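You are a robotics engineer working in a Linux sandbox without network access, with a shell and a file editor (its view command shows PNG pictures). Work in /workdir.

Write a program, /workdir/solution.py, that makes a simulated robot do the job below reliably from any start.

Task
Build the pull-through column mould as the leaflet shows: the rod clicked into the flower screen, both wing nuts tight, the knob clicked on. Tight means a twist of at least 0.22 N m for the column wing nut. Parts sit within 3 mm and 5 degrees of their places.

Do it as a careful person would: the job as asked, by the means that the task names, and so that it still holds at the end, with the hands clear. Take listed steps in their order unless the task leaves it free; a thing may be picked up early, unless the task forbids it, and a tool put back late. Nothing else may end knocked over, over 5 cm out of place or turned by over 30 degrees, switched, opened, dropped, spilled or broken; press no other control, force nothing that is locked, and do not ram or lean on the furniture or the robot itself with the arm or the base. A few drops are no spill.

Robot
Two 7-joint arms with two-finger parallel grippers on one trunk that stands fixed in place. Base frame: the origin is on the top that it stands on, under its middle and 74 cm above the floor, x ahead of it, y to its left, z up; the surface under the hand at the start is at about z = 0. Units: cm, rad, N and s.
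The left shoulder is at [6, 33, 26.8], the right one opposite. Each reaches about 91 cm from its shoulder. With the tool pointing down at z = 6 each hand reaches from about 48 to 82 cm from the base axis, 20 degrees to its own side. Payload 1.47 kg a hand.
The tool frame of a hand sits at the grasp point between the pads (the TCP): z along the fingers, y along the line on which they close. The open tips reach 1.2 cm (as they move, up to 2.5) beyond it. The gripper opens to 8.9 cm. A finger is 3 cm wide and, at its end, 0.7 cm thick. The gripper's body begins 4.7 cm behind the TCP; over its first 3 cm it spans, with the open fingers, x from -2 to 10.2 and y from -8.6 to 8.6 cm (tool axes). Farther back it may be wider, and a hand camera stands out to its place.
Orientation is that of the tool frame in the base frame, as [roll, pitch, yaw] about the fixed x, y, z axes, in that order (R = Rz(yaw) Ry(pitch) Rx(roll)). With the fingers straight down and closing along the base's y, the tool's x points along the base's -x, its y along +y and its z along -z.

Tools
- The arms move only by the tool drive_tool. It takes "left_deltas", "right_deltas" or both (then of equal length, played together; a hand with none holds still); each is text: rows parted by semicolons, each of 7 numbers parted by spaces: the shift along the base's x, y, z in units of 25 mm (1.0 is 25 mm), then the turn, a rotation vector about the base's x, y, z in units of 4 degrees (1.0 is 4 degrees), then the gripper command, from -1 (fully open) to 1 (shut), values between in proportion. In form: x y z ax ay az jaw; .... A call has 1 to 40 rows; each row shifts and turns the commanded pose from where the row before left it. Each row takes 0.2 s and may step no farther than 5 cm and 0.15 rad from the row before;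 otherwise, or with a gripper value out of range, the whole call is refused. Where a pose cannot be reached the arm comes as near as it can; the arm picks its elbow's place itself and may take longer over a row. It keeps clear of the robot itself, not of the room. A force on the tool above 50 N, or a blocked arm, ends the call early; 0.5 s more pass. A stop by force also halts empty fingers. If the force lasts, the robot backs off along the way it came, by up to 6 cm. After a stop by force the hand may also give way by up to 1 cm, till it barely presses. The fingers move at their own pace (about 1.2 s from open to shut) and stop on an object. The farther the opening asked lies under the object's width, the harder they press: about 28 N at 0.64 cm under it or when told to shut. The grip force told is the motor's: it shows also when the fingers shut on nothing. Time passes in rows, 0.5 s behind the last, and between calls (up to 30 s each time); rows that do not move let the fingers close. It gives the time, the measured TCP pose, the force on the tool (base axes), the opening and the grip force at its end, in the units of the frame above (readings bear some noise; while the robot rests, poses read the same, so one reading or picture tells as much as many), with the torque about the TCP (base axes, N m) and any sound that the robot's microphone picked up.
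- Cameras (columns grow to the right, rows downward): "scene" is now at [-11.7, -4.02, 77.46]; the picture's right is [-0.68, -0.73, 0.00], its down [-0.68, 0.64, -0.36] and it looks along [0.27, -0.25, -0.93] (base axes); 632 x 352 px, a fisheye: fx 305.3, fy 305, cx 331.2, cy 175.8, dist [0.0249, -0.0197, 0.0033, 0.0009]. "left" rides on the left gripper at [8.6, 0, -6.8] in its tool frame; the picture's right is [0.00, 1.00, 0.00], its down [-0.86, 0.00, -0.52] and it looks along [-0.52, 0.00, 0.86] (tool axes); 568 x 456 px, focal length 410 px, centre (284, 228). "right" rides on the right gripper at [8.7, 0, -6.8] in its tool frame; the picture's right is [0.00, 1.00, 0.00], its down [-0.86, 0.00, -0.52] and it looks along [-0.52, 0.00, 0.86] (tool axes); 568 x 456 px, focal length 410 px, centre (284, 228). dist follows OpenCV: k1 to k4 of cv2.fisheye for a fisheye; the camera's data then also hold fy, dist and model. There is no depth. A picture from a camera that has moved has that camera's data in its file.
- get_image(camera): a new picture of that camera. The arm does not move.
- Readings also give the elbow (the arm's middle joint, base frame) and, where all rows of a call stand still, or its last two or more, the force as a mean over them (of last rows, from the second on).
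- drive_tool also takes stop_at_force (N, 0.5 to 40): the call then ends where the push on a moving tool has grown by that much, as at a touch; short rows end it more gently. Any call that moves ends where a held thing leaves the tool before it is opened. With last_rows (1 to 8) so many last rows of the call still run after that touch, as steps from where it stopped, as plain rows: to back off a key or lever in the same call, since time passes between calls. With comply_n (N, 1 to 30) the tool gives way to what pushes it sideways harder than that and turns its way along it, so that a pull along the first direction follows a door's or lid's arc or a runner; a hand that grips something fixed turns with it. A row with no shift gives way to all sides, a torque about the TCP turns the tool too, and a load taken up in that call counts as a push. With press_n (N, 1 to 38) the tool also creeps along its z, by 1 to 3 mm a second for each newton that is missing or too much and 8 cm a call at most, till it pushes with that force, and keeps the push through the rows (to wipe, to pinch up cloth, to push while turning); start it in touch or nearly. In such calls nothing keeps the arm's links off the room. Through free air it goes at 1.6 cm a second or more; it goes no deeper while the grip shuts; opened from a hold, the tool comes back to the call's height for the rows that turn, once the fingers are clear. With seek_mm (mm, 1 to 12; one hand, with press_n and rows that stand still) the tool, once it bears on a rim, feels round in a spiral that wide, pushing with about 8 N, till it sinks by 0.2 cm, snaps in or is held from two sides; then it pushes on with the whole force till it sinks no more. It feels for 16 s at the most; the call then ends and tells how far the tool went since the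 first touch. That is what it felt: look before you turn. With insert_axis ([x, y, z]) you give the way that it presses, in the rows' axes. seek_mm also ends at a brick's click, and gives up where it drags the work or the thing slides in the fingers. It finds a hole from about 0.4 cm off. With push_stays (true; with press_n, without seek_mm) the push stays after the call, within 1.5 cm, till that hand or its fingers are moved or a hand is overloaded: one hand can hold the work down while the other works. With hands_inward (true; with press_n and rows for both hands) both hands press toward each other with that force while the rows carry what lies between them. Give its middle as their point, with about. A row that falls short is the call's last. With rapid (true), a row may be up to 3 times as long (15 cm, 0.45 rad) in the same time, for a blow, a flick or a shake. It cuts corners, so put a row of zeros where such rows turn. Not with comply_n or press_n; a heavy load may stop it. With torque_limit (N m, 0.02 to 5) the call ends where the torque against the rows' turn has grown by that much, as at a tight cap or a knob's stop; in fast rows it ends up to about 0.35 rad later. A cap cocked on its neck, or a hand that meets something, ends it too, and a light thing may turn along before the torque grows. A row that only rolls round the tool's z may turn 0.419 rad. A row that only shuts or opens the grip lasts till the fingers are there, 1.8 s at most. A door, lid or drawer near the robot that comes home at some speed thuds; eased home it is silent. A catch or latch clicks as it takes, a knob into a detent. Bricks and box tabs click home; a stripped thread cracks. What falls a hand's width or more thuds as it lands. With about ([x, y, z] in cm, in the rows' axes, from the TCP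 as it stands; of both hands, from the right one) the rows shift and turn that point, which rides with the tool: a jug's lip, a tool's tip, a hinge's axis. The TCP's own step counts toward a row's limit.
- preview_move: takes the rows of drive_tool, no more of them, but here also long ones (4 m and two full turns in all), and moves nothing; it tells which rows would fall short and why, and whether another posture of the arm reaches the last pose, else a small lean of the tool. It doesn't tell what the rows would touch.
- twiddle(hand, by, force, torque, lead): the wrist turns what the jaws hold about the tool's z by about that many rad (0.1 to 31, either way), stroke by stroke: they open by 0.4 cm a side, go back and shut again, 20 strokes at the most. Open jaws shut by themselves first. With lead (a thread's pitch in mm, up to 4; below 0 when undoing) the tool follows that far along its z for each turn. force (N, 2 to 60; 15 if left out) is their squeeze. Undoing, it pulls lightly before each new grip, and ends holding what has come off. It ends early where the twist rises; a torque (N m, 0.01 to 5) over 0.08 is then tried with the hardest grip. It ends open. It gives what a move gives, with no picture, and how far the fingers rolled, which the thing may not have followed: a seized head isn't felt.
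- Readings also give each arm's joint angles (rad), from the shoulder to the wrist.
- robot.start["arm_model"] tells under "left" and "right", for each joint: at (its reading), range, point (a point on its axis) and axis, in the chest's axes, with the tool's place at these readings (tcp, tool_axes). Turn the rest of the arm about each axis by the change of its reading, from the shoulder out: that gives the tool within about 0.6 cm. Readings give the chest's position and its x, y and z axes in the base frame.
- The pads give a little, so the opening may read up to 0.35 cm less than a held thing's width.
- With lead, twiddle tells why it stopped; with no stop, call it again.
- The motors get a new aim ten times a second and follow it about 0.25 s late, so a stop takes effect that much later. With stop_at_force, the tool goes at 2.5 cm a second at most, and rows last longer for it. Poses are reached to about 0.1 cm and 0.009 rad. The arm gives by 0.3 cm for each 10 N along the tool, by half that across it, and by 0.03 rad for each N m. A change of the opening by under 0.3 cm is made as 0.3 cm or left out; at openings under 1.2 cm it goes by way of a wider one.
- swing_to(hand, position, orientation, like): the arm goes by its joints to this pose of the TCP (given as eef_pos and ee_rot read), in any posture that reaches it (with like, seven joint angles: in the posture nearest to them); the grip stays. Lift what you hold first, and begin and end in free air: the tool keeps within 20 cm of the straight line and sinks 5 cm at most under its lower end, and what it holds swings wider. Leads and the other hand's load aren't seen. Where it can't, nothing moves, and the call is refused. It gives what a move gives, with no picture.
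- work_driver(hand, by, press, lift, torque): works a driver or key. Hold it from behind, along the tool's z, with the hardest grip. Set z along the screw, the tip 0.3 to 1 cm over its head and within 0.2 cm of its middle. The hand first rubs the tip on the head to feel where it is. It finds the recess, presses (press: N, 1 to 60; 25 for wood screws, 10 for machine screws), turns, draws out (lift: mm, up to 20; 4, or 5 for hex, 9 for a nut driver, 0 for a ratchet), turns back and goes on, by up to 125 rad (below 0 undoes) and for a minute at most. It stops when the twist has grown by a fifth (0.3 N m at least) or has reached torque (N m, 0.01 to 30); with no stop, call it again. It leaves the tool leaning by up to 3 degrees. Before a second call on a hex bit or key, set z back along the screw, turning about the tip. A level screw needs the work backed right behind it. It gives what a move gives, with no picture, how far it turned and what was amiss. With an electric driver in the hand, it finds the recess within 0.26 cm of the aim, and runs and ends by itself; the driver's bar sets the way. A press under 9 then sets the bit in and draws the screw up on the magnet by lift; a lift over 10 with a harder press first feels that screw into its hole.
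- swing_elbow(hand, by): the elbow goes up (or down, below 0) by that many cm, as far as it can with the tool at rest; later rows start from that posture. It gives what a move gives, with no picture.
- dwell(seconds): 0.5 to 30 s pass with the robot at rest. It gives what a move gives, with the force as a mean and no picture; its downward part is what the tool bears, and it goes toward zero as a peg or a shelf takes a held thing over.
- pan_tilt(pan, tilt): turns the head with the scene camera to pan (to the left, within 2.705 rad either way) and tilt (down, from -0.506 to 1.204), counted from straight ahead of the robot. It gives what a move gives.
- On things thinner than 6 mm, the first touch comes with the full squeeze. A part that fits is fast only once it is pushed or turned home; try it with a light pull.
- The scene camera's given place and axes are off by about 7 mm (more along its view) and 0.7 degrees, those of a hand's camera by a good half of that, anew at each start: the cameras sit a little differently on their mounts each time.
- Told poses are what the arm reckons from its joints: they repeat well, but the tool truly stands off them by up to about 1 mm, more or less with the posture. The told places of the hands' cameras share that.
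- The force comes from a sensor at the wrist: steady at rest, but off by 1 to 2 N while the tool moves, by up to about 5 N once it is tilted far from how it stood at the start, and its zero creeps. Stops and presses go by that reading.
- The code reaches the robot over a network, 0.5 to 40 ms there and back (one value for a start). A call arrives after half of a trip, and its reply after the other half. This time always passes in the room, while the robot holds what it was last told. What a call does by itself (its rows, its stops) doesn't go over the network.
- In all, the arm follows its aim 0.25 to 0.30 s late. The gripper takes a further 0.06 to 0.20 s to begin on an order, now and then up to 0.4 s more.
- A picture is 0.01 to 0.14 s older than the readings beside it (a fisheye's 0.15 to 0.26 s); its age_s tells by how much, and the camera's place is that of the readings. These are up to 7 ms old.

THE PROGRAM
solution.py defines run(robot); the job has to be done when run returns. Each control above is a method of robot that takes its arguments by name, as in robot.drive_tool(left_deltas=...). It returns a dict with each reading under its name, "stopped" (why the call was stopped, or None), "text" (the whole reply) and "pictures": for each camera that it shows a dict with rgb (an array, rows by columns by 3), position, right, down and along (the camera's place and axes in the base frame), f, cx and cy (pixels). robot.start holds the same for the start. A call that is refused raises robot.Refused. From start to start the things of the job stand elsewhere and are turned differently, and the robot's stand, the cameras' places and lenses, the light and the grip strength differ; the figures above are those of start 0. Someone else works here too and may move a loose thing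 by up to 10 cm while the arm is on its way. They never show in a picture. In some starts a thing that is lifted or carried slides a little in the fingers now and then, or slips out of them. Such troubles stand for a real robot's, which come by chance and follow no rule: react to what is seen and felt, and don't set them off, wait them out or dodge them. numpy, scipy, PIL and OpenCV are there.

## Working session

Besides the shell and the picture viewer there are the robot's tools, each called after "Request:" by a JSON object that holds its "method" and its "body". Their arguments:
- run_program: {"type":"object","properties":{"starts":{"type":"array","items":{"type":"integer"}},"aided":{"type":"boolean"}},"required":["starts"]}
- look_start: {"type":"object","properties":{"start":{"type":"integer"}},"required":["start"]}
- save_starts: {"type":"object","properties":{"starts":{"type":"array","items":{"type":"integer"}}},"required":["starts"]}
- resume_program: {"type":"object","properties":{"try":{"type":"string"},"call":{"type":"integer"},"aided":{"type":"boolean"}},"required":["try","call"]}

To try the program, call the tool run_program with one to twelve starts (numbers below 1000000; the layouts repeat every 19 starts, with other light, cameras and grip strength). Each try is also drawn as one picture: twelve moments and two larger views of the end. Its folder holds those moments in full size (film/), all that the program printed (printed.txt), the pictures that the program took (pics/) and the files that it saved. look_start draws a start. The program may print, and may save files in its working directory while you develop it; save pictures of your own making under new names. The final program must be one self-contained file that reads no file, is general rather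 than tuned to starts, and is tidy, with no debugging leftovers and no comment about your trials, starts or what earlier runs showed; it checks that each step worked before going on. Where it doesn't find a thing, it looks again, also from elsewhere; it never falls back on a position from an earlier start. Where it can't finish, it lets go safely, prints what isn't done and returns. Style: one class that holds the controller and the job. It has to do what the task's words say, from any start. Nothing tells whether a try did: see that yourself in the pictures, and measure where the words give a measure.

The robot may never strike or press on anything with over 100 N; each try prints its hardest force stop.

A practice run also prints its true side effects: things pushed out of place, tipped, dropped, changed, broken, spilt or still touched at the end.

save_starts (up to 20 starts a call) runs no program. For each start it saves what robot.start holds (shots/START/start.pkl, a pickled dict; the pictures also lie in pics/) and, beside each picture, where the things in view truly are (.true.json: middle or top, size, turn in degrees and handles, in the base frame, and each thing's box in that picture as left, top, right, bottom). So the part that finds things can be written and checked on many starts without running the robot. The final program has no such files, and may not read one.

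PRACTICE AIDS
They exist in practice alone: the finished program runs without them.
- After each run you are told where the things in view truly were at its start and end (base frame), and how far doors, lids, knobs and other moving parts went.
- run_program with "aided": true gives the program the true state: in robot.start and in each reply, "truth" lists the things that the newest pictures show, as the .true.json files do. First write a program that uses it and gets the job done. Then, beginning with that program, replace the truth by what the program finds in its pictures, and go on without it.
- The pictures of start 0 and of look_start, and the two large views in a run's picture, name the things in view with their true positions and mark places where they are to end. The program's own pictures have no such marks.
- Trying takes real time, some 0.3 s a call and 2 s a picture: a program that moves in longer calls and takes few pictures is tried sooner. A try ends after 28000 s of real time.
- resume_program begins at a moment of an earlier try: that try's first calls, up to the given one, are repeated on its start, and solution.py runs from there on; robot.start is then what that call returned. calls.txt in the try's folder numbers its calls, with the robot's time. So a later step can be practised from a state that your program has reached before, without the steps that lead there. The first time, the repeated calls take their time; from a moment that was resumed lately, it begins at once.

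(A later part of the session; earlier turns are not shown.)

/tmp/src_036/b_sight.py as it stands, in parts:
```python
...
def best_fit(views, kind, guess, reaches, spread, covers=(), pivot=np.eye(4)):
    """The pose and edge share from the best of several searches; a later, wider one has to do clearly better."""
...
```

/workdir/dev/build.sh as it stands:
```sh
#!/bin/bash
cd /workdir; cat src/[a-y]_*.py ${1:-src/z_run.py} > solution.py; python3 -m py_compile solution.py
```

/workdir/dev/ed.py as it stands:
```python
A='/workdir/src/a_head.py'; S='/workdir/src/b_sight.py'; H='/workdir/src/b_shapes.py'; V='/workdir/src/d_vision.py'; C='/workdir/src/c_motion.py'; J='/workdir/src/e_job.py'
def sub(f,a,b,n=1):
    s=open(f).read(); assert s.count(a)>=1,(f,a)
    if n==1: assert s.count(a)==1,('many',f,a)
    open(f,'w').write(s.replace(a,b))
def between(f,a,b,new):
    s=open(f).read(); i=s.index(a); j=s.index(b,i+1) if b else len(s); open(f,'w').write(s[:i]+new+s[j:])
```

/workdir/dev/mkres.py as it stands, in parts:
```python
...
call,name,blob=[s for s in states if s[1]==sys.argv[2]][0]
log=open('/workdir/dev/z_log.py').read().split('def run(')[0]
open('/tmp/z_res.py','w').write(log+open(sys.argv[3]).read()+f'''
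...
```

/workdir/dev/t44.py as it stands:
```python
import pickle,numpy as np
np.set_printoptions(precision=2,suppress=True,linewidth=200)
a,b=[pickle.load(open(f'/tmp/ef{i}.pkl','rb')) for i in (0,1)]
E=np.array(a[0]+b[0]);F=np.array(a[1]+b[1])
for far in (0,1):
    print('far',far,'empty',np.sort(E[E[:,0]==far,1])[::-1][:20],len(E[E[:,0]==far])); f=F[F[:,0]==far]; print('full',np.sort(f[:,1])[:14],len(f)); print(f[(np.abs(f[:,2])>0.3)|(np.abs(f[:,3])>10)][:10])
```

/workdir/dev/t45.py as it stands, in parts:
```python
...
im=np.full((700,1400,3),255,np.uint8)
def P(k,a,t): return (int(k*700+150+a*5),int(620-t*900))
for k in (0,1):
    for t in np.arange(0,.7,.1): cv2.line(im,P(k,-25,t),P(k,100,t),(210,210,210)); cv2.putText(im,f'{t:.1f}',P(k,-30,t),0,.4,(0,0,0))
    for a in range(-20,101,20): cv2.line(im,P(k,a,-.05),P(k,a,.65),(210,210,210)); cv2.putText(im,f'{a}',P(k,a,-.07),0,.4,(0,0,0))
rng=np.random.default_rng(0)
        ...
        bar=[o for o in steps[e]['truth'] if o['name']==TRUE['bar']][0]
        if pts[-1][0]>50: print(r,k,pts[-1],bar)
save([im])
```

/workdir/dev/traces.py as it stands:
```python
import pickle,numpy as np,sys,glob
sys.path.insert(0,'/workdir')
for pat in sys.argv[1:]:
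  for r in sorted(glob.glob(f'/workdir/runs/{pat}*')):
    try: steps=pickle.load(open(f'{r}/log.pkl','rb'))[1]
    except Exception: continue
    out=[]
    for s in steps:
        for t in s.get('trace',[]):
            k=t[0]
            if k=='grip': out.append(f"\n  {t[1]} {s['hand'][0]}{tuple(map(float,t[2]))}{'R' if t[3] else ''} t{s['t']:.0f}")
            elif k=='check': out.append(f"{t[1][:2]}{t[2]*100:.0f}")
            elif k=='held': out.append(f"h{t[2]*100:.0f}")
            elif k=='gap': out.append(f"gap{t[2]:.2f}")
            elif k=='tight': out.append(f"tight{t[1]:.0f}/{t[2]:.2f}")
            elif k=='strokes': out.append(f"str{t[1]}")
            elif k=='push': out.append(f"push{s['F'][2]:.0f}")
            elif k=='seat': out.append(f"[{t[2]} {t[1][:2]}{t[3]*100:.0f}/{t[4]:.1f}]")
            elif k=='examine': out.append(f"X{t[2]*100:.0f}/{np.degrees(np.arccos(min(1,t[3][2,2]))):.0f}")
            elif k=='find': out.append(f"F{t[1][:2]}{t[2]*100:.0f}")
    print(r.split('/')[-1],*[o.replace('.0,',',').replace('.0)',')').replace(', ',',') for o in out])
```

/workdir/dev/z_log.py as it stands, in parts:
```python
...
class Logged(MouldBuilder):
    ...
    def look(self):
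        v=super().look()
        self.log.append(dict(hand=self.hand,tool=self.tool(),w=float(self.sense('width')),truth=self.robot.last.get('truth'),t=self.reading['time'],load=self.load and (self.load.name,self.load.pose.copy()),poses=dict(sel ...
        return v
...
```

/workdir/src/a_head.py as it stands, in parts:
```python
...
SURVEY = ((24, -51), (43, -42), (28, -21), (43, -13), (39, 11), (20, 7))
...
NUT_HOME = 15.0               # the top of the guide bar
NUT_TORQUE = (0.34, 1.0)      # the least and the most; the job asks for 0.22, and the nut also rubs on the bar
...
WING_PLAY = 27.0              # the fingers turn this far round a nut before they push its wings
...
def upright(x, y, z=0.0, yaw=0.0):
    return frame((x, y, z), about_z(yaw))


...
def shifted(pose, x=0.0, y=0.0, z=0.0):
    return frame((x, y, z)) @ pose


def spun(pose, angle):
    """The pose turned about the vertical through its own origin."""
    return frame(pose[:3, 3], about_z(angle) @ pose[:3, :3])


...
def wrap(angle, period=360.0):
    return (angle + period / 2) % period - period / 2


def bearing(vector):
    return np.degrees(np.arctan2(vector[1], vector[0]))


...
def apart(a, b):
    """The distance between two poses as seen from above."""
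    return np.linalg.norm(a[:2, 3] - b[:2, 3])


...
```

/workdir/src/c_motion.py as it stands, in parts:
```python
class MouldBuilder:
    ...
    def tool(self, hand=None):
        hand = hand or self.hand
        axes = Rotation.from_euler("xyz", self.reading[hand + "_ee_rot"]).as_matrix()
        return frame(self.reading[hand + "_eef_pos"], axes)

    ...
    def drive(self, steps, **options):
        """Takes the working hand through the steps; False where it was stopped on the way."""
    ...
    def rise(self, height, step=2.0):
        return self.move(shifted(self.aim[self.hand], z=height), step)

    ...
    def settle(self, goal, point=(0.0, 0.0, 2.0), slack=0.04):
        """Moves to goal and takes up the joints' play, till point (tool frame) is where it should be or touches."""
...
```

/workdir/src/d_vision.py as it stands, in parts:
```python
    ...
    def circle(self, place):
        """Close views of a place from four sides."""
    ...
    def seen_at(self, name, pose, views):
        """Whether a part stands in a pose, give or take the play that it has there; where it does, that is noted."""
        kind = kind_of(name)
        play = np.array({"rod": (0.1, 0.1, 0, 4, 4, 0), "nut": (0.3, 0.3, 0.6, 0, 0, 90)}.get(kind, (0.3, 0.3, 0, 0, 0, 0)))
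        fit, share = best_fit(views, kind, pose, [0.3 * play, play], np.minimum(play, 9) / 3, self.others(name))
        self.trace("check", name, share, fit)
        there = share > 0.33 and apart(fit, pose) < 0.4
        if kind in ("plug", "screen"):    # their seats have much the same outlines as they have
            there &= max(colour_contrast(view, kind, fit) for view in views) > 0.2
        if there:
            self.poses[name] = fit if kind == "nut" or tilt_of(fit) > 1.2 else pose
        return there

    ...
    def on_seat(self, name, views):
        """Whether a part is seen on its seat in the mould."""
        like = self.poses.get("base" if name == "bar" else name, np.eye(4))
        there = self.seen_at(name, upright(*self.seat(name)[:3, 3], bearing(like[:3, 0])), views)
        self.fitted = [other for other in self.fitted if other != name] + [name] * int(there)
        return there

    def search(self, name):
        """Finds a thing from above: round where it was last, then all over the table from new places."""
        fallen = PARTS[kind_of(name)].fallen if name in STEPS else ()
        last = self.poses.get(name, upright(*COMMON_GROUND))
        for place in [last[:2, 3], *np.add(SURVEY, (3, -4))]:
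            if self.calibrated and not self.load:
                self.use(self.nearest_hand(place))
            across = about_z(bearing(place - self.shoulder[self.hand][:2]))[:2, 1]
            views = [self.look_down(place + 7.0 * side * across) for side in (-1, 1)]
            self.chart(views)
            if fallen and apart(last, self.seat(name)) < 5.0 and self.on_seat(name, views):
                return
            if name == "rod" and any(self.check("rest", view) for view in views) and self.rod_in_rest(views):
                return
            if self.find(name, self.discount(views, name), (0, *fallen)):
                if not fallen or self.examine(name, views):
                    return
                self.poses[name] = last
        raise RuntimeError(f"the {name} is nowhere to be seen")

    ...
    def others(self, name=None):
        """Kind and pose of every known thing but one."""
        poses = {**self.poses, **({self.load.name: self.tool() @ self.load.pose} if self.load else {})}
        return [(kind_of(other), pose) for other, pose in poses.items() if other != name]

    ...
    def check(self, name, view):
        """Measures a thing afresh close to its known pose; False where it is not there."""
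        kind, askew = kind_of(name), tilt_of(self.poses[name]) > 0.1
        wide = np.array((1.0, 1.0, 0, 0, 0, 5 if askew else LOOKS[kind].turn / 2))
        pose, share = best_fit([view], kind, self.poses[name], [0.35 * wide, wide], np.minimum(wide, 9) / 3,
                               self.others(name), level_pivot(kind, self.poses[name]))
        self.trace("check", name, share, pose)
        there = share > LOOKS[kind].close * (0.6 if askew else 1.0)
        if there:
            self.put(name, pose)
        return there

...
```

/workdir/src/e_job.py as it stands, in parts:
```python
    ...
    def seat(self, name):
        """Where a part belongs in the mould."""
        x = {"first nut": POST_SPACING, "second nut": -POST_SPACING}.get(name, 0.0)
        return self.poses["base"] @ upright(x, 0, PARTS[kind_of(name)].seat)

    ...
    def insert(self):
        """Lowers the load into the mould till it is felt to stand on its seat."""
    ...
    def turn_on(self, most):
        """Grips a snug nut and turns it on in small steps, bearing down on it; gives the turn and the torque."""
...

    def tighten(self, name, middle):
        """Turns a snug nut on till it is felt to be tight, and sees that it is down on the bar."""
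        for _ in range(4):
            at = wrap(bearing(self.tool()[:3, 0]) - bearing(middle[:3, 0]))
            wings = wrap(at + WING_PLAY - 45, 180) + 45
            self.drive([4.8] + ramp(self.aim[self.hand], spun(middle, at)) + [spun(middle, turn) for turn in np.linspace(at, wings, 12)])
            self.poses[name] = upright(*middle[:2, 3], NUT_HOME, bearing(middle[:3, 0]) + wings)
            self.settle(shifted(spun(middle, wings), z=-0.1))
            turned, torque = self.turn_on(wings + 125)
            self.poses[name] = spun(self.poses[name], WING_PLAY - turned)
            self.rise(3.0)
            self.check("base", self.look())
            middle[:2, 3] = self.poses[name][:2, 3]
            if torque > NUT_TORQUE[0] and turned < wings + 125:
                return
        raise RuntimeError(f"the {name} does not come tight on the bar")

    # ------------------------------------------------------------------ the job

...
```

```bash
cd /workdir && python3 dev/t44.py; cat > /tmp/p2.py <<'EOF'
import sys; sys.path.insert(0,'/workdir/dev')
from ed import *
between(J,'    def tighten(','    # ------------------------------------------------------------------ the job','''    def tighten(self, name, middle):
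        """Turns a snug nut on till it is felt to be tight, with a new grip whenever the wrist is at its end."""
        for _ in range(4):
            at = wrap(bearing(self.tool()[:3, 0]) - bearing(middle[:3, 0]))
            wings = wrap(at + WING_PLAY - 40, 180) + 40
            self.drive([4.8] + [spun(middle, turn) for turn in np.linspace(at, wings, 26)])
            self.settle(shifted(spun(middle, wings), z=-0.1))
            turned, torque = self.turn_on(wings + 125)
            middle[:2, 3] = self.tool()[:2, 3]
            if torque > NUT_TORQUE[0] and turned < wings + 125:
                self.poses[name] = upright(*self.seat(name)[:2, 3], NUT_HOME, bearing(self.tool()[:3, 0]) + WING_PLAY)
                self.rise(3.0)
                self.check("base", self.look())
                return
        raise RuntimeError(f"the {name} does not come tight")

''')
sub(V,'''        fit, share = best_fit(views, kind, pose, [0.3 * play, play], np.minimum(play, 9) / 3, self.others(name))
''','''        guess = shifted(pose, z=-play[2] / 2)    # a nut may be some way down its thread
        fit, share = best_fit(views, kind, guess, [0.3 * play, play], np.minimum(play, 9) / 3, self.others(name))
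''')
sub(V,'there = share > 0.33 and','there = share > (0.28 if kind == "nut" else 0.33) and')
sub(V,'''        for place in [last[:2, 3], *np.add(SURVEY, (3, -4))]:
''','''        if fallen and apart(last, self.seat(name)) < 5.0 and self.on_seat(name, self.circle(self.seat(name)[:2, 3])):
            return
        for place in [last[:2, 3], *np.add(SURVEY, (3, -4))]:
''')
sub(V,'''            if fallen and apart(last, self.seat(name)) < 5.0 and self.on_seat(name, views):
                return
''','')
sub(V,'''        pose, share = best_fit([view], kind, self.poses[name], [0.35 * wide, wide], np.minimum(wide, 9) / 3,
''','''        reaches = [0.35 * wide, wide] + [3.0 * wide] * (kind == "base")
        pose, share = best_fit([view], kind, self.poses[name], reaches, np.minimum(wide, 9) / 3,
''')
EOF
python3 /tmp/p2.py; dev/build.sh dev/z_log.py && echo ok
```

```text
far 0 empty [0.6  0.57 0.45 0.36 0.23 0.21 0.21 0.2  0.18 0.18 0.18 0.17 0.17 0.17 0.16 0.16 0.16 0.15 0.15 0.15] 44
full [0.25 0.27 0.33 0.33 0.34 0.35 0.35 0.35 0.36 0.38 0.39 0.39 0.41 0.41] 203
[[  0.     0.33   0.05 -36.39  16.  ]
 [  0.     0.27   0.43 -75.8   16.  ]
 [  0.     0.39   0.19 -27.77  16.  ]
 [  0.     0.5    0.61  -0.34  16.  ]
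 [  0.     0.57   0.31  -0.26  16.  ]]
far 1 empty [0.21 0.21 0.19 0.19 0.18 0.18 0.18 0.18 0.18 0.18 0.16 0.16 0.16 0.15 0.15 0.14 0.13 0.13 0.13 0.13] 25
full [0.2  0.23 0.29 0.34 0.36 0.36 0.4  0.41 0.45 0.47 0.5  0.5  0.53] 13
[[  1.     0.23   0.36   0.2   16.  ]
 [  1.     0.41   0.4    3.21  16.  ]
 [  1.     0.5    0.45  -1.66  16.  ]
 [  1.     0.2    0.19 -28.89  16.  ]]
ok
```

Request:
{"method": "run_program", "body": {"starts": [9,17,56,11,4,16,38,39,40,41,43,44], "aided": true}}

```text
start 9: the program ran to its end; ended at 1291 s after 1013 calls; force stops 0; side effects: none; picture: runs/037_start9/film.png
truly, at the start (base frame, cm): column mould base middle [19.9, -8.6, 8.5], turned -100.0 degrees; silicone end plug middle [35.4, -21.9, 1.0], turned -57.0 degrees; flower screen middle [44.8, -29.6, 1.1], turned -70.0 degrees; mould tube middle [36.8, 15.3, 6.0], turned 87.0 degrees; guide bar middle [29.5, -30.4, 0.6], turned -172.0 degrees; pull rod middle [45.1, 0.5, 9.0], turned -103.0 degrees; pull knob middle [46.4, -11.6, 1.4], turned 79.0 degrees; column wing nut middle [44.8, -5.2, 1.0], turned -16.0 degrees; rod rest middle [45.1, 0.5, 1.8], turned -103.0 degrees; column mould leaflet middle [63.8, -13.1, 13.3], turned -89.0 degrees; letter i block middle [29.8, 26.5, 1.2], turned -90.0 degrees; letter k block middle [23.3, 26.5, 1.2], turned 90.0 degrees
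truly, at the end (base frame, cm): column mould base middle [20.5, -8.5, 8.5], turned -105.0 degrees; silicone end plug middle [20.5, -8.5, 2.4], turned 34.0 degrees; flower screen middle [20.5, -8.5, 4.2], turned 16.0 degrees; mould tube middle [20.5, -8.5, 7.8], turned 96.0 degrees; guide bar middle [20.5, -8.5, 14.4], turned 74.0 degrees; pull rod middle [20.5, -8.5, 12.3], turned -84.0 degrees; pull knob middle [20.5, -8.5, 20.8], turned 48.0 degrees; column wing nut middle [18.9, -14.3, 16.0], turned -159.0 degrees; column wing nut middle [22.1, -2.7, 16.0], turned -152.0 degrees
Trying again: the tube slipped out of the fingers.
Trying again: the tube does not go down onto its seat.
Trying again: the tube slipped out of the fingers.
done 8 1948

start 17: the program ran to its end; ended at 820 s after 621 calls; force stops 0; side effects: none; picture: runs/037_start17/film.png
truly, at the start (base frame, cm): column mould base middle [43.8, -33.6, 8.5], turned -79.0 degrees; silicone end plug middle [35.6, 7.2, 1.0], turned 145.0 degrees; flower screen middle [47.8, -3.2, 1.1], turned -160.0 degrees; mould tube middle [28.9, -5.2, 6.0], turned -137.0 degrees; guide bar middle [27.8, -22.2, 0.6], turned 177.0 degrees; pull rod middle [41.4, -12.5, 9.0], turned -80.0 degrees; pull knob middle [14.6, -24.5, 1.4], turned 73.0 degrees; column wing nut middle [31.5, -31.3, 1.0], turned -3.0 degrees; column wing nut middle [20.1, -14.0, 1.0], turned 111.0 degrees; rod rest middle [41.4, -12.5, 1.8], turned -80.0 degrees; column mould leaflet middle [64.2, -20.0, 13.3], turned -90.0 degrees; letter k block middle [23.3, 16.5, 1.2], turned 90.0 degrees; letter e block middle [29.8, 22.0, 1.2], turned -90.0 degrees; letter o block middle [23.3, 22.0, 1.2], turned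 -90.0 degrees; soap stamp leaflet middle [56.7, 33.5, 13.3], turned -90.0 degrees
truly, at the end (base frame, cm): column mould base middle [43.6, -33.6, 8.5], turned -82.0 degrees; silicone end plug middle [43.6, -33.6, 2.4], turned 33.0 degrees; flower screen middle [43.6, -33.6, 4.2], turned -138.0 degrees; mould tube middle [43.6, -33.6, 7.8], turned 96.0 degrees; guide bar middle [43.5, -33.6, 14.4], turned 98.0 degrees; pull rod middle [43.6, -33.6, 12.3], turned -116.0 degrees; pull knob middle [43.6, -33.6, 20.8], turned 24.0 degrees; column wing nut middle [42.7, -27.7, 16.0], turned -144.0 degrees; column wing nut middle [44.4, -39.6, 16.0], turned -95.0 degrees; column mould leaflet middle [64.2, -20.0, 13.3], turned -90.0 degrees; rod rest middle [41.4, -12.5, 1.8], turned -80.0 degrees; holder arm middle [35.3, 73.3, 0.7], turned 180.0 degrees; blender stand base middle [36.8, 94.7, 1.5], turned -90.0 degrees
done 8 1268

start 56: the program ran to its end; ended at 428 s after 339 calls; force stops 0; side effects: none; picture: runs/037_start56/film.png
truly, at the start (base frame, cm): column mould base middle [15.3, 1.2, 8.5], turned 3.0 degrees; silicone end plug middle [16.7, -15.0, 1.0], turned -30.0 degrees; flower screen middle [13.5, 11.3, 1.1], turned 156.0 degrees; mould tube middle [39.4, 6.6, 6.0], turned -106.0 degrees; guide bar middle [35.3, -32.2, 0.6], turned -159.0 degrees; pull rod middle [28.3, -8.8, 9.0], turned -79.0 degrees; pull knob middle [14.7, -24.0, 1.4], turned 90.0 degrees; column wing nut middle [41.5, -21.1, 1.0], turned -48.0 degrees; column mould leaflet middle [57.4, -15.6, 13.3], turned -93.0 degrees; rod rest middle [28.3, -8.8, 1.8], turned -79.0 degrees
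truly, at the end (base frame, cm): column mould base middle [15.3, 1.2, 8.5], turned 3.0 degrees; mould tube middle [15.3, 1.2, 7.8], turned 16.0 degrees; guide bar middle [15.3, 1.2, 14.4], turned 3.0 degrees; pull knob middle [14.7, -24.0, 1.4], turned 90.0 degrees; column wing nut middle [35.8, 4.4, 1.0], turned 62.0 degrees; column wing nut middle [36.1, -24.8, 1.0], turned -34.0 degrees; rod rest middle [28.4, -8.8, 1.8], turned -79.0 degrees; letter k block middle [18.3, 26.5, 1.2], turned 90.0 degrees; column mould leaflet middle [57.4, -15.6, 13.3], turned -93.0 degrees; letter o block middle [18.3, 32.0, 1.2], turned -90.0 degrees; soap stamp leaflet middle [51.7, 43.5, 13.3], turned -90.0 degrees; stamp holder middle [21.8, 43.5, 1.8], turned -90.0 degrees; oats dose jar middle [39.8, 71.5, 2.8], turned -90.0 degrees
Trying again: the first nut slipped out of the fingers.
Trying again: the right hand did not get to [36.   4.   7.7].
Trying again: the first nut slipped out of the fingers.
Stopped: the right hand did not get to [41.2 -0.1 42.5]. Not done: first nut, second nut, knob.
done 5 545

start 11: the program ran to its end; ended at 1076 s after 820 calls; force stops 0; side effects: cm nut0 on the floor; picture: runs/037_start11/film.png
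truly, at the start (base frame, cm): column mould base middle [30.4, -7.0, 8.5], turned 177.0 degrees; silicone end plug middle [28.8, 18.6, 1.0], turned 90.0 degrees; flower screen middle [19.0, 10.9, 1.1], turned -81.0 degrees; mould tube middle [49.2, -9.6, 6.0], turned -78.0 degrees; guide bar middle [30.0, -21.1, 0.6], turned 48.0 degrees; pull rod middle [34.0, 7.7, 9.0], turned -125.0 degrees; pull knob middle [43.2, -28.0, 1.4], turned 73.0 degrees; column wing nut middle [39.8, -21.4, 1.0], turned 51.0 degrees; column wing nut middle [50.2, -20.8, 1.0], turned -64.0 degrees; column mould leaflet middle [64.2, -10.0, 13.3], turned -90.0 degrees; rod rest middle [34.0, 7.7, 1.8], turned -125.0 degrees; letter i block middle [29.8, 26.5, 1.2], turned -90.0 degrees
truly, at the end (base frame, cm): column mould base middle [31.9, -2.7, 8.5], turned 129.0 degrees; silicone end plug middle [31.9, -2.7, 2.4], turned 9.0 degrees; flower screen middle [31.8, -2.7, 4.2], turned 175.0 degrees; mould tube middle [31.8, -2.7, 7.8], turned -143.0 degrees; guide bar middle [31.9, -2.7, 14.4], turned -51.0 degrees; pull rod middle [31.8, -2.7, 12.3], turned 163.0 degrees; pull knob middle [43.2, -28.0, 1.4], turned 73.0 degrees; column wing nut middle [35.7, -7.4, 16.0], turned -118.0 degrees; holder arm middle [35.3, 83.3, 0.7], turned -180.0 degrees; kaolin dose jar middle [36.3, 71.5, 2.8], turned -90.0 degrees
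HEARD thud, thud 612.9
Trying again: the second nut slipped out of the fingers.
HEARD thud 614.1
Trying again: the second nut is nowhere to be seen.
Trying again: the second nut is nowhere to be seen.
Stopped: the second nut is nowhere to be seen. Not done: second nut, knob.
done 6 1540

start 4: the program ran to its end; ended at 972 s after 697 calls; force stops 0; side effects: none; picture: runs/037_start4/film.png
truly, at the start (base frame, cm): column mould base middle [13.1, -14.5, 8.5], turned 170.0 degrees; silicone end plug middle [32.7, 6.2, 1.0], turned -44.0 degrees; flower screen middle [38.8, -18.8, 1.1], turned -66.0 degrees; mould tube middle [18.0, 12.1, 6.0], turned 114.0 degrees; guide bar middle [37.3, -38.6, 0.6], turned -165.0 degrees; pull rod middle [32.9, -3.1, 9.0], turned -114.0 degrees; column wing nut middle [33.1, -28.3, 1.0], turned 115.0 degrees; column wing nut middle [17.3, -29.9, 1.0], turned 95.0 degrees; column mould leaflet middle [58.6, -12.0, 13.3], turned -92.0 degrees; rod rest middle [32.9, -3.1, 1.8], turned -114.0 degrees; letter i block middle [24.8, 21.5, 1.2], turned -90.0 degrees
truly, at the end (base frame, cm): column mould base middle [13.0, -14.7, 8.5], turned 168.0 degrees; silicone end plug middle [13.0, -14.6, 2.4], turned -49.0 degrees; flower screen middle [13.0, -14.6, 4.2], turned -47.0 degrees; mould tube middle [13.0, -14.6, 7.8], turned -138.0 degrees; guide bar middle [13.0, -14.6, 14.4], turned 168.0 degrees; pull rod middle [13.0, -14.6, 12.3], turned -138.0 degrees; pull knob middle [13.0, -14.6, 20.8], turned -91.0 degrees; column wing nut middle [7.2, -13.4, 16.0], turned -173.0 degrees; column wing nut middle [18.9, -15.9, 16.0], turned -17.0 degrees; rod rest middle [32.9, -3.1, 1.8], turned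 -114.0 degrees; blender stand base middle [31.8, 99.8, 1.5], turned -90.0 degrees
done 8 1448

start 16: the program ran to its end; ended at 1723 s after 1327 calls; force stops 0; side effects: none; picture: runs/037_start16/film.png
truly, at the start (base frame, cm): column mould base middle [36.1, -9.2, 8.5], turned 2.0 degrees; silicone end plug middle [21.1, -0.6, 1.0], turned -124.0 degrees; flower screen middle [35.3, 4.7, 1.1], turned 48.0 degrees; mould tube middle [42.0, 15.5, 6.0], turned 159.0 degrees; guide bar middle [55.6, -31.3, 0.6], turned 10.0 degrees; pull rod middle [45.7, 2.1, 9.0], turned -100.0 degrees; pull knob middle [43.3, -19.5, 1.4], turned 83.0 degrees; column wing nut middle [18.8, -15.7, 1.0], turned -118.0 degrees; column wing nut middle [30.4, -27.7, 1.0], turned 41.0 degrees; column mould leaflet middle [61.5, -5.2, 13.3], turned -91.0 degrees; rod rest middle [45.7, 2.1, 1.8], turned -100.0 degrees
truly, at the end (base frame, cm): column mould base middle [36.0, -9.3, 8.5], turned 0.0 degrees; silicone end plug middle [36.0, -9.3, 2.4], turned 145.0 degrees; flower screen middle [24.1, -7.6, 2.2], turned 90.0 degrees; mould tube middle [35.9, -9.3, 7.8], turned -6.0 degrees; guide bar middle [36.1, -9.3, 14.4], turned 0.0 degrees; pull rod middle [16.0, -7.7, 1.3], turned -91.0 degrees; pull knob middle [36.0, -9.4, 16.4], turned 72.0 degrees; column wing nut middle [42.0, -9.3, 16.0], turned 131.0 degrees; column wing nut middle [30.0, -9.3, 16.0], turned -27.0 degrees; column mould leaflet middle [61.5, -5.2, 13.3], turned -91.0 degrees; rod rest middle [45.7, 2.1, 1.8], turned -100.0 degrees; holder arm middle [35.3, 83.3, 0.7], turned -180.0 degrees; kaolin dose jar middle [36.3, 71.5, 2.8], turned -90.0 degrees
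Trying again: the tube does not go down onto its seat.
Trying again: the tube does not go down onto its seat.
Trying again: the knob is not seen on its seat.
Trying again: the knob is nowhere to be seen.
Trying again: the knob is nowhere to be seen.
Stopped: the knob is nowhere to be seen. Not done: knob.
done 7 2350

start 38: the program ran to its end; ended at 871 s after 640 calls; force stops 0; side effects: none; picture: runs/037_start38/film.png
truly, at the start (base frame, cm): column mould base middle [38.9, -21.6, 8.5], turned -66.0 degrees; silicone end plug middle [14.7, -19.4, 1.0], turned 129.0 degrees; flower screen middle [24.1, -10.0, 1.1], turned 160.0 degrees; mould tube middle [38.2, 9.7, 6.0], turned -138.0 degrees; guide bar middle [39.7, -39.1, 0.6], turned -5.0 degrees; pull rod middle [38.5, -3.7, 9.0], turned -62.0 degrees; pull knob middle [50.2, -24.6, 1.4], turned -151.0 degrees; column wing nut middle [19.4, -32.5, 1.0], turned -132.0 degrees; rod rest middle [38.5, -3.7, 1.8], turned -62.0 degrees; column mould leaflet middle [63.2, -25.2, 13.3], turned -90.0 degrees; letter i block middle [29.8, 16.5, 1.2], turned -90.0 degrees; letter k block middle [23.3, 16.5, 1.2], turned 90.0 degrees; letter e block middle [29.8, 22.0, 1.2], turned -90.0 degrees
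truly, at the end (base frame, cm): column mould base middle [39.0, -21.6, 8.5], turned -66.0 degrees; silicone end plug middle [38.9, -21.5, 2.4], turned 168.0 degrees; flower screen middle [39.0, -21.5, 4.2], turned 124.0 degrees; mould tube middle [38.9, -21.5, 7.8], turned -173.0 degrees; guide bar middle [39.0, -21.5, 14.4], turned -66.0 degrees; pull rod middle [39.0, -21.5, 12.3], turned -68.0 degrees; pull knob middle [39.0, -21.5, 20.8], turned 8.0 degrees; column wing nut middle [41.4, -27.0, 16.0], turned 100.0 degrees; column wing nut middle [36.5, -16.1, 16.0], turned 40.0 degrees; column mould leaflet middle [63.2, -25.2, 13.3], turned -90.0 degrees; rod rest middle [38.5, -3.7, 1.8], turned -62.0 degrees; blender stand base middle [36.8, 94.8, 1.5], turned -90.0 degrees
done 8 1391

start 39: the program ran to its end; ended at 838 s after 625 calls; force stops 0; side effects: none; picture: runs/037_start39/film.png
truly, at the start (base frame, cm): column mould base middle [36.6, -22.1, 8.5], turned -94.0 degrees; silicone end plug middle [12.0, -19.5, 1.0], turned 147.0 degrees; flower screen middle [48.6, -20.4, 1.1], turned -41.0 degrees; mould tube middle [31.7, 10.9, 6.0], turned 99.0 degrees; guide bar middle [47.1, -43.4, 0.6], turned 178.0 degrees; pull rod middle [33.2, -3.1, 9.0], turned -92.0 degrees; pull knob middle [47.6, -13.2, 1.4], turned -4.0 degrees; column wing nut middle [26.6, -9.5, 1.0], turned -167.0 degrees; column mould leaflet middle [65.1, -14.3, 13.3], turned -90.0 degrees; rod rest middle [33.2, -3.1, 1.8], turned -92.0 degrees; letter i block middle [29.8, 16.5, 1.2], turned -90.0 degrees; letter e block middle [29.8, 22.0, 1.2], turned -90.0 degrees; letter k block middle [23.3, 16.5, 1.2], turned 90.0 degrees; soap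 stamp leaflet middle [56.7, 33.5, 13.3], turned -90.0 degrees; letter o block middle [23.3, 22.0, 1.2], turned -90.0 degrees
truly, at the end (base frame, cm): column mould base middle [36.5, -22.1, 8.5], turned -94.0 degrees; silicone end plug middle [36.5, -22.1, 2.4], turned 143.0 degrees; flower screen middle [36.5, -22.1, 4.2], turned -45.0 degrees; mould tube middle [36.4, -22.0, 7.8], turned 49.0 degrees; guide bar middle [36.5, -22.1, 14.4], turned -94.0 degrees; pull rod middle [36.5, -22.1, 12.3], turned -111.0 degrees; pull knob middle [36.5, -22.1, 20.8], turned -42.0 degrees; column wing nut middle [36.9, -16.1, 16.0], turned -37.0 degrees; column wing nut middle [36.0, -28.1, 16.0], turned 127.0 degrees; column mould leaflet middle [65.1, -14.3, 13.3], turned -90.0 degrees; rod rest middle [33.2, -3.1, 1.8], turned -92.0 degrees; holder arm middle [35.3, 73.3, 0.7], turned -180.0 degrees; blender stand base middle [36.8, 94.8, 1.5], turned -90.0 degrees
done 8 1339

start 40: the program ran to its end; ended at 709 s after 556 calls; force stops 0; side effects: none; picture: runs/037_start40/film.png
truly, at the start (base frame, cm): column mould base middle [32.0, -8.8, 8.5], turned 126.0 degrees; silicone end plug middle [39.8, 21.3, 1.0], turned 64.0 degrees; flower screen middle [32.3, 5.3, 1.1], turned -157.0 degrees; mould tube middle [30.5, 16.0, 6.0], turned 14.0 degrees; guide bar middle [15.6, -24.4, 0.6], turned -175.0 degrees; pull rod middle [45.2, -3.9, 9.0], turned -100.0 degrees; pull knob middle [36.1, -22.7, 1.4], turned -157.0 degrees; column wing nut middle [46.9, -13.2, 1.0], turned 148.0 degrees; rod rest middle [45.2, -3.9, 1.8], turned -100.0 degrees; column mould leaflet middle [64.5, -12.1, 13.3], turned -92.0 degrees; letter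 i block middle [29.8, 26.5, 1.2], turned -90.0 degrees; letter k block middle [23.3, 26.5, 1.2], turned 90.0 degrees; letter e block middle [29.8, 32.0, 1.2], turned -90.0 degrees
truly, at the end (base frame, cm): column mould base middle [31.9, -8.8, 8.5], turned 126.0 degrees; silicone end plug middle [31.9, -8.8, 2.4], turned -19.0 degrees; flower screen middle [31.9, -8.8, 4.2], turned -121.0 degrees; mould tube middle [31.9, -8.8, 7.8], turned 80.0 degrees; guide bar middle [31.9, -8.8, 14.4], turned -54.0 degrees; pull rod middle [31.9, -8.8, 12.3], turned -94.0 degrees; pull knob middle [31.9, -8.8, 20.8], turned -150.0 degrees; column wing nut middle [28.4, -3.9, 16.0], turned -12.0 degrees; column wing nut middle [35.4, -13.6, 16.0], turned -57.0 degrees; rod rest middle [45.1, -3.9, 1.8], turned -100.0 degrees; kaolin dose jar middle [36.3, 71.5, 2.8], turned -90.0 degrees; column mould leaflet middle [64.5, -12.1, 13.3], turned -92.0 degrees
done 8 1113

start 41: the program ran to its end; ended at 815 s after 637 calls; force stops 0; side effects: none; picture: runs/037_start41/film.png
truly, at the start (base frame, cm): column mould base middle [31.8, -7.8, 8.5], turned -12.0 degrees; silicone end plug middle [28.1, 7.3, 1.0], turned 78.0 degrees; flower screen middle [36.9, 3.4, 1.1], turned -79.0 degrees; mould tube middle [32.8, 17.4, 6.0], turned 138.0 degrees; guide bar middle [34.3, -28.2, 0.6], turned 32.0 degrees; pull rod middle [45.9, 2.4, 9.0], turned -100.0 degrees; pull knob middle [45.2, -12.1, 1.4], turned 97.0 degrees; rod rest middle [45.9, 2.4, 1.8], turned -100.0 degrees; column mould leaflet middle [61.2, -7.9, 13.3], turned -89.0 degrees; letter k block middle [23.3, 26.5, 1.2], turned 90.0 degrees; letter e block middle [29.8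, 32.0, 1.2], turned -90.0 degrees; letter o block middle [23.3, 32.0, 1.2], turned -90.0 degrees; soap stamp leaflet middle [56.7, 43.5, 13.3], turned -90.0 degrees
truly, at the end (base frame, cm): column mould base middle [31.9, -7.9, 8.5], turned -13.0 degrees; silicone end plug middle [31.9, -7.9, 2.4], turned -10.0 degrees; flower screen middle [31.9, -7.9, 4.2], turned -107.0 degrees; mould tube middle [31.9, -7.9, 7.8], turned 79.0 degrees; guide bar middle [31.9, -7.9, 14.4], turned -14.0 degrees; pull rod middle [31.9, -7.9, 12.3], turned -97.0 degrees; pull knob middle [31.9, -7.9, 20.8], turned -157.0 degrees; column wing nut middle [37.7, -9.3, 16.0], turned -44.0 degrees; column wing nut middle [26.0, -6.5, 16.0], turned -30.0 degrees; rod rest middle [45.9, 2.4, 1.8], turned -100.0 degrees; column mould leaflet middle [61.2, -7.9, 13.3], turned -89.0 degrees; kaolin dose jar middle [36.3, 71.5, 2.8], turned -90.0 degrees
done 8 1276

start 43: the program ran to its end; ended at 777 s after 578 calls; force stops 0; side effects: none; picture: runs/037_start43/film.png
truly, at the start (base frame, cm): column mould base middle [39.9, -26.8, 8.5], turned 3.0 degrees; silicone end plug middle [22.5, 0.1, 1.0], turned 57.0 degrees; flower screen middle [39.7, -14.7, 1.1], turned 140.0 degrees; mould tube middle [40.8, 9.3, 6.0], turned 36.0 degrees; guide bar middle [17.0, -16.7, 0.6], turned 141.0 degrees; pull rod middle [37.8, -0.5, 9.0], turned -76.0 degrees; pull knob middle [44.0, -37.4, 1.4], turned -139.0 degrees; column wing nut middle [50.3, -11.8, 1.0], turned 150.0 degrees; column wing nut middle [32.8, -38.9, 1.0], turned 23.0 degrees; rod rest middle [37.8, -0.5, 1.8], turned -76.0 degrees; column mould leaflet middle [64.9, -22.1, 13.3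], turned -90.0 degrees; letter k block middle [23.3, 21.5, 1.2], turned 90.0 degrees; letter e block middle [29.8, 27.0, 1.2], turned -90.0 degrees
truly, at the end (base frame, cm): column mould base middle [39.7, -26.7, 8.5], turned 2.0 degrees; silicone end plug middle [39.8, -26.7, 2.4], turned 30.0 degrees; flower screen middle [39.7, -26.7, 4.2], turned 143.0 degrees; mould tube middle [39.7, -26.7, 7.8], turned -6.0 degrees; guide bar middle [39.8, -26.7, 14.4], turned -178.0 degrees; pull rod middle [39.7, -26.7, 12.3], turned -119.0 degrees; pull knob middle [39.7, -26.7, 20.8], turned -107.0 degrees; column wing nut middle [45.7, -26.4, 16.0], turned -78.0 degrees; column wing nut middle [33.7, -27.0, 16.0], turned -47.0 degrees; column mould leaflet middle [64.9, -22.1, 13.3], turned -90.0 degrees; holder arm middle [35.3, 78.3, 0.7], turned -180.0 degrees
done 8 1295

start 44: the program ran to its end; ended at 2109 s after 1584 calls; force stops 0; side effects: none; picture: runs/037_start44/film.png
truly, at the start (base frame, cm): column mould base middle [26.5, -33.4, 8.5], turned 174.0 degrees; silicone end plug middle [12.1, -16.0, 1.0], turned 86.0 degrees; flower screen middle [33.9, 2.4, 1.1], turned 98.0 degrees; mould tube middle [24.1, 1.6, 6.0], turned -114.0 degrees; pull rod middle [37.2, -7.0, 9.0], turned -126.0 degrees; pull knob middle [39.5, -39.3, 1.4], turned 133.0 degrees; column wing nut middle [26.1, -10.8, 1.0], turned -98.0 degrees; rod rest middle [37.2, -7.0, 1.8], turned -126.0 degrees; column mould leaflet middle [58.2, -30.3, 13.3], turned -87.0 degrees; soap stamp leaflet middle [51.7, 28.5, 13.3], turned -90.0 degrees; letter e block middle [24.8, 17.0, 1.2], turned -90.0 degrees; letter k block middle [18.3, 11.5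, 1.2], turned 90.0 degrees
truly, at the end (base frame, cm): column mould base middle [26.5, -33.4, 8.5], turned 174.0 degrees; silicone end plug middle [26.5, -33.3, 2.4], turned -10.0 degrees; flower screen middle [26.5, -33.3, 4.2], turned 16.0 degrees; mould tube middle [24.1, 1.6, 6.0], turned -114.0 degrees; pull rod middle [26.5, -33.3, 12.3], turned -175.0 degrees; column wing nut middle [37.9, -22.7, 1.0], turned 35.0 degrees; column wing nut middle [26.1, -10.8, 1.0], turned -98.0 degrees; letter i block middle [24.8, 11.5, 1.2], turned -90.0 degrees; letter k block middle [18.3, 11.5, 1.2], turned 90.0 degrees; letter e block middle [24.8, 17.0, 1.2], turned -90.0 degrees; rod rest middle [37.2, -7.0, 1.8], turned -126.0 degrees; letter o block middle [18.3, 17.0, 1.2], turned -90.0 degrees; blender stand base middle [31.8, 89.7, 1.5], turned -90.0 degrees; stand blender shaft middle [21.8, 110.0, 9.0], turned -90.0 degrees
Trying again: could not get hold of the tube.
Trying again: could not get hold of the tube.
Trying again: could not get hold of the tube.
Stopped: could not get hold of the tube. Not done: tube, bar, first nut, second nut, knob.
done 3 2261
```

```bash
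cd /workdir; python3 dev/traces.py 037_start56 037_start11 037_start16 037_start9| cut -c1-330; python3 dev/traces.py 037_start44 | head -12 | cut -c1-250; cat dev/steps.py
```

```text
037_start56 Fba63 Fpl73 Fsc61 Fkn46 Fba54 Fre49 Ftu36 Ffi35 Fse29 
  plug r(0,0) t60 pl75 pl74 h64 h65 ba79 h63 ba79 gap-0.05 push17 pl66 
  screen r(0,0) t104 sc77 sc70 h70 h77 ba77 h75 ba87 gap-0.08 sc80 
  rod r(0,0) t141 re75 ro81 re75 ro50 h60 h54 ba76 h52 ba75 gap0.03 push14 ro68 
  tube r(-25,0) t182 tu56 tu48 h57 h52 ba56 h58 ba53 gap0.01 tu78 
  bar r(-10,-3) t222 ba75 ba72 h59 h61 ba68 h63 ba68 gap2.75 gap0.08 ba81 
  first nut r(0,0) t272 fi61 fi78 h52 Ffi46 X58/0 
  first nut r(0,0)R t326 fi57 fi58 Ffi43 X52/90 
  first nut r(-90,0,0.45)R t396 fi53 fi48 gap-0.03
037_start11 Fba70 Fpl71 Fsc65 Fkn53 Fba61 Fre51 Ftu50 Ffi41 Fse36 
  plug r(0,0) t66 pl76 pl78 h53 h59 ba81 h63 ba78 gap-0.04 push12 pl61 
  screen r(0,0) t113 sc80 sc79 h76 h81 ba85 h77 ba81 gap-0.09 sc83 
  rod r(0,0) t148 re76 ro79 re76 ro69 h70 h62 ba86 h63 ba84 gap-0.03 push14 ro84 
  tube r(-25,0) t187 tu61 tu53 h56 h55 ba67 h62 ba66 gap1.98 gap1.98 h63 ba67 gap0.00 tu79 
  bar r(18,0) t239 ba79 ba76 h72 h77 ba66 h77 ba71 gap0.00 ba83 
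  first nut r(-26,0) t275 fi69 fi73 h57 h60 ba70 h64 ba70 gap-0.08 fi54 fi67 str12 tight88/0.84 tight92/0.65 ba33 
  second nut r(0,0) t580 se64 se77 h66 h64 ba16 Fba20 Fse13 Fse5 Fse7 Fse12 Fse17 X8/90 Fse12 Fse16 X32/90 Fse21 X11/166 Fse7 Fse6 Fse14 Fse16 X4/180 Fse13 Fse19 X27/142 Fse23 X10/180 Fse5 Fse2 Fse16 X25/126 Fse17 X10/90 Fse11 Fse18 X24/144
037_start16 Fba70 Fpl69 Fsc65 Fkn51 Fba51 Fre47 Ftu40 Ffi34 Fse32 
  plug r(0,0) t61 pl64 pl74 h65 h72 ba83 h69 ba87 gap0.16 push10 pl62 
  screen r(0,0) t111 sc86 sc84 h82 h76 ba84 h74 ba85 gap-0.06 sc80 
  rod r(0,0) t146 re69 ro84 re76 ro80 h73 h58 ba83 h51 ba82 gap0.01 push13 ro79 
  tube r(-25,0) t182 tu60 tu51 h57 h27 ba64 h39 ba70 gap1.99 gap1.98 h38 ba72 gap1.44 gap1.44 h39 ba72 gap2.61 gap2.61 h36 ba72 gap1.92 gap1.91 h29 ba70 gap1.66 gap1.63 h29 ba67 gap1.49 gap1.50 h24 ba61 gap1.85 gap1.82 h24 ba60 gap1.79 gap1.77 h21 ba52 gap1.68 gap1.66 h11 ba47 gap1.64 gap1.62 h9 ba45 gap1.67 gap1.67 h11 ba49 gap
  tube l(-25,0) t470 tu55 tu42 h52 h51 ba61 h10 ba53 gap11.96 gap11.80 h15 ba52 gap11.56 gap11.46 h12 ba54 gap11.49 gap11.48 h17 ba53 gap11.11 gap10.91 h16 ba53 gap10.81 gap9.31 h18 ba55 gap8.29 gap7.86 h26 ba64 gap7.84 gap7.68 h23 ba70 gap5.32 gap5.33 h29 ba70 gap4.78 gap4.67 h33 ba75 gap5.46 gap5.41 h21 ba81 gap4.48 gap4.36 h1
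  tube l(50,3,1.5)R t724 tu29 tu37 gap0.03 Ftu41 X49/0 
  tube l(-25,0) t804 tu59 tu47 h54 h51 ba65 h62 ba63 gap0.81 gap0.01 tu72 
  bar r(-10,-3) t864 ba80 ba75 h64 h70 ba83 h70 ba78 gap0.10 ba76 
  first nut r(0,0) t905 fi60 fi73 h64 h67 ba69 h67 ba67 gap0.04 fi67 fi69 str12 tight88/0.90 ba67 
  second nut r(0,0) t1127 se61 se78 h62 h60 ba72 h59 ba69 gap0.02 se63 se65 str12 tight96/0.96 ba78 
  knob r(0,0) t1362 kn67 kn66 h74 h76 ba73 h75 ba71 gap-0.63 push-0 kn5 kn5 Fkn16 Fkn0 Fkn0 Fkn10 Fkn19 Fkn14 Fkn23 X13/98 kn5 Fkn15 Fkn0 Fkn0 Fkn10 Fkn18 Fkn14 Fkn24 X15/88 kn6 Fkn16 Fkn0 Fkn0 Fkn10 Fkn17 Fkn14 Fkn21 X13/0
037_start9 Fba68 Fpl74 Fsc67 Fkn52 Fba60 Fre48 Ftu45 Ffi35 Fse26 
  plug r(0,0) t63 pl79 pl81 h54 h56 ba75 h64 ba81 gap-0.02 push11 pl64 
  screen r(0,0) t118 sc1 Fsc64 X81/0 
  screen r(0,0) t158 sc85 sc83 h82 h65 ba79 h66 ba78 gap-0.08 sc76 
  rod r(0,0) t208 re75 ro84 re76 ro84 h74 h67 ba82 h61 ba85 gap-0.03 push14 ro68 
  tube r(-25,0) t253 tu62 tu54 Ftu39 X50/0 
  tube l(-25,0) t341 tu59 tu50 h58 h51 ba62 h52 ba64 gap1.76 gap1.77 h40 ba69 gap1.68 gap1.67 h38 ba69 gap1.53 gap1.29 h44 ba64 gap1.83 gap1.83 h44 ba68 gap1.66 gap1.65 h38 ba66 gap1.50 gap1.47 h42 ba65 gap1.75 gap1.72 h44 ba67 gap1.70 gap1.71 h43 ba68 gap1.70 gap1.70 h47 ba66 gap1.76 gap1.77 h39 ba65 gap1.75 gap1.72 h43 ba67 ga
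  tube l(-25,0) t601 tu59 tu49 h55 Ftu42 X53/0 
  tube l(-25,0) t657 tu65 tu52 h57 h56 ba59 h61 ba63 gap-0.01 tu77 
  bar l(-18,0) t707 ba80 ba74 h63 h55 ba77 h59 ba73 gap0.16 ba83 
  first nut l(0,0) t751 fi60 fi76 h75 h68 ba76 h64 ba78 gap0.04 fi66 fi67 str12 tight92/0.96 ba67 
  second nut l(15,0)R t980 se54 se60 gap-0.01 se57 
  second nut l(0,0) t1013 se60 se75 h65 h66 ba72 h68 ba74 gap-0.03 se65 se66 str12 tight108/0.93 ba70 
  knob l(0,0) t1247 kn77 kn74 h78 h76 ba69 h78 ba67 gap0.01 push20 kn73
037_start44 Fba55 Fpl71 Fsc64 Fkn51 Fba56 Fre47 Ftu34 Ffi39 Fse35 
  plug r(0,0) t69 pl70 pl57 h45 h43 ba68 h53 ba65 gap0.06 push15 pl57 
  screen r(0,0) t122 sc79 sc57 h74 h76 ba77 h72 ba82 gap-0.08 sc72 
  rod r(0,0) t160 re73 ro83 re76 ro68 h62 h67 ba82 h46 ba81 gap-0.15 push17 ro79 
  tube r(25,0) t201 tu26 tu23 Ftu38 X46/0 
  tube r(25,0) t247 tu26 tu23 Ftu38 X46/0 
  tube r(25,0) t295 tu25 tu19 Ftu39 X44/0 
  tube r(25,0) t344 tu25 tu24 Ftu38 X45/0 
  tube r(25,0) t394 tu27 tu19 Ftu39 X45/0 
  tube r(25,0) t447 tu25 tu21 Ftu38 X47/0 
  tube r(25,0) t497 tu28 tu25 
  tube r(25,0) t514 tu25 Ftu37 X46/0 
import pickle,numpy as np,sys
sys.path.insert(0,'/workdir')
from scipy.spatial.transform import Rotation
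np.set_printoptions(precision=2,suppress=True)
log,steps=pickle.load(open(f'/workdir/runs/{sys.argv[1]}/log.pkl','rb'))[:2]
t0,t1=map(float,sys.argv[2:4]); key=sys.argv[4] if len(sys.argv)>4 else '##'
for s in steps:
    if t0<=s['t']<=t1:
        T=s['tool']; hd=np.degrees(np.arctan2(-T[1,0],-T[0,0])); ln=np.degrees(np.arcsin(-T[2,0]))
        print(s['t'],s['hand'][0],T[:3,3],f'h{hd:.0f} l{ln:.0f}',s['w'],s['F'],(s['stopped'] or '')[11:60],s.get('trace',''),[(o['centre'],o['yaw'],o['tilt']) for o in s.get('truth') or [] if key in o['name']])
```

```bash
cd /workdir/dev && sed -i 's/620-t\*900/650-t*520/; s/np.arange(0,.7,.1)/np.arange(0,1.3,.1)/; s/P(k,a,.65)/P(k,a,1.2)/; s/if pts\[-1\]\[0\]>50: print(r,k,pts\[-1\],bar)/print(r,k,pts[-1],steps[e]["w"],steps[e]["g"],steps[e]["F"])/' t45.py && python3 t45.py 037
```

```text
037_start11 0 [71.75  0.91] 1.68 27.3 [-1.0, 0.9, 16.9]
037_start16 0 [78.   0.9] 1.8 25.5 [-0.6, -1.0, 13.5]
037_start16 1 [72.    0.95] 1.8 24.9 [0.5, 0.4, 15.4]
037_start17 0 [77.    1.02] 1.81 28.6 [0.5, -0.3, 13.9]
037_start17 1 [72.75  1.  ] 1.76 27.9 [0.3, 0.1, 13.7]
037_start38 0 [75.    1.02] 1.77 27.9 [0.3, 0.6, 15.1]
037_start38 1 [73.5   1.01] 1.72 28.3 [2.0, 0.6, 13.8]
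037_start39 0 [77.5   1.01] 1.83 28.3 [-0.9, -0.1, 15.6]
037_start39 1 [79.    0.97] 1.83 28.0 [0.7, 0.0, 16.1]
037_start4 0 [70.    1.01] 1.95 23.4 [-1.6, 3.7, 18.3]
037_start4 1 [63.    0.82] 1.92 22.5 [0.8, 0.7, 13.6]
037_start40 0 [61.5   0.82] 1.85 22.1 [-1.3, 0.3, 14.1]
037_start40 1 [63.5   0.79] 1.88 21.7 [-2.5, -1.2, 14.2]
037_start41 0 [76.5   1.02] 1.82 27.6 [-0.9, 1.4, 13.7]
037_start41 1 [75.    0.99] 1.72 27.3 [-1.8, -0.7, 14.6]
037_start43 0 [80.    1.05] 1.82 22.8 [-0.5, -1.6, 16.7]
037_start43 1 [61.75  0.84] 1.92 23.2 [0.2, 0.5, 13.2]
037_start9 0 [76.75  0.98] 1.8 27.5 [-0.4, -0.8, 17.4]
037_start9 1 [82.25  0.93] 1.71 28.2 [-2.6, 2.5, 18.4]
```

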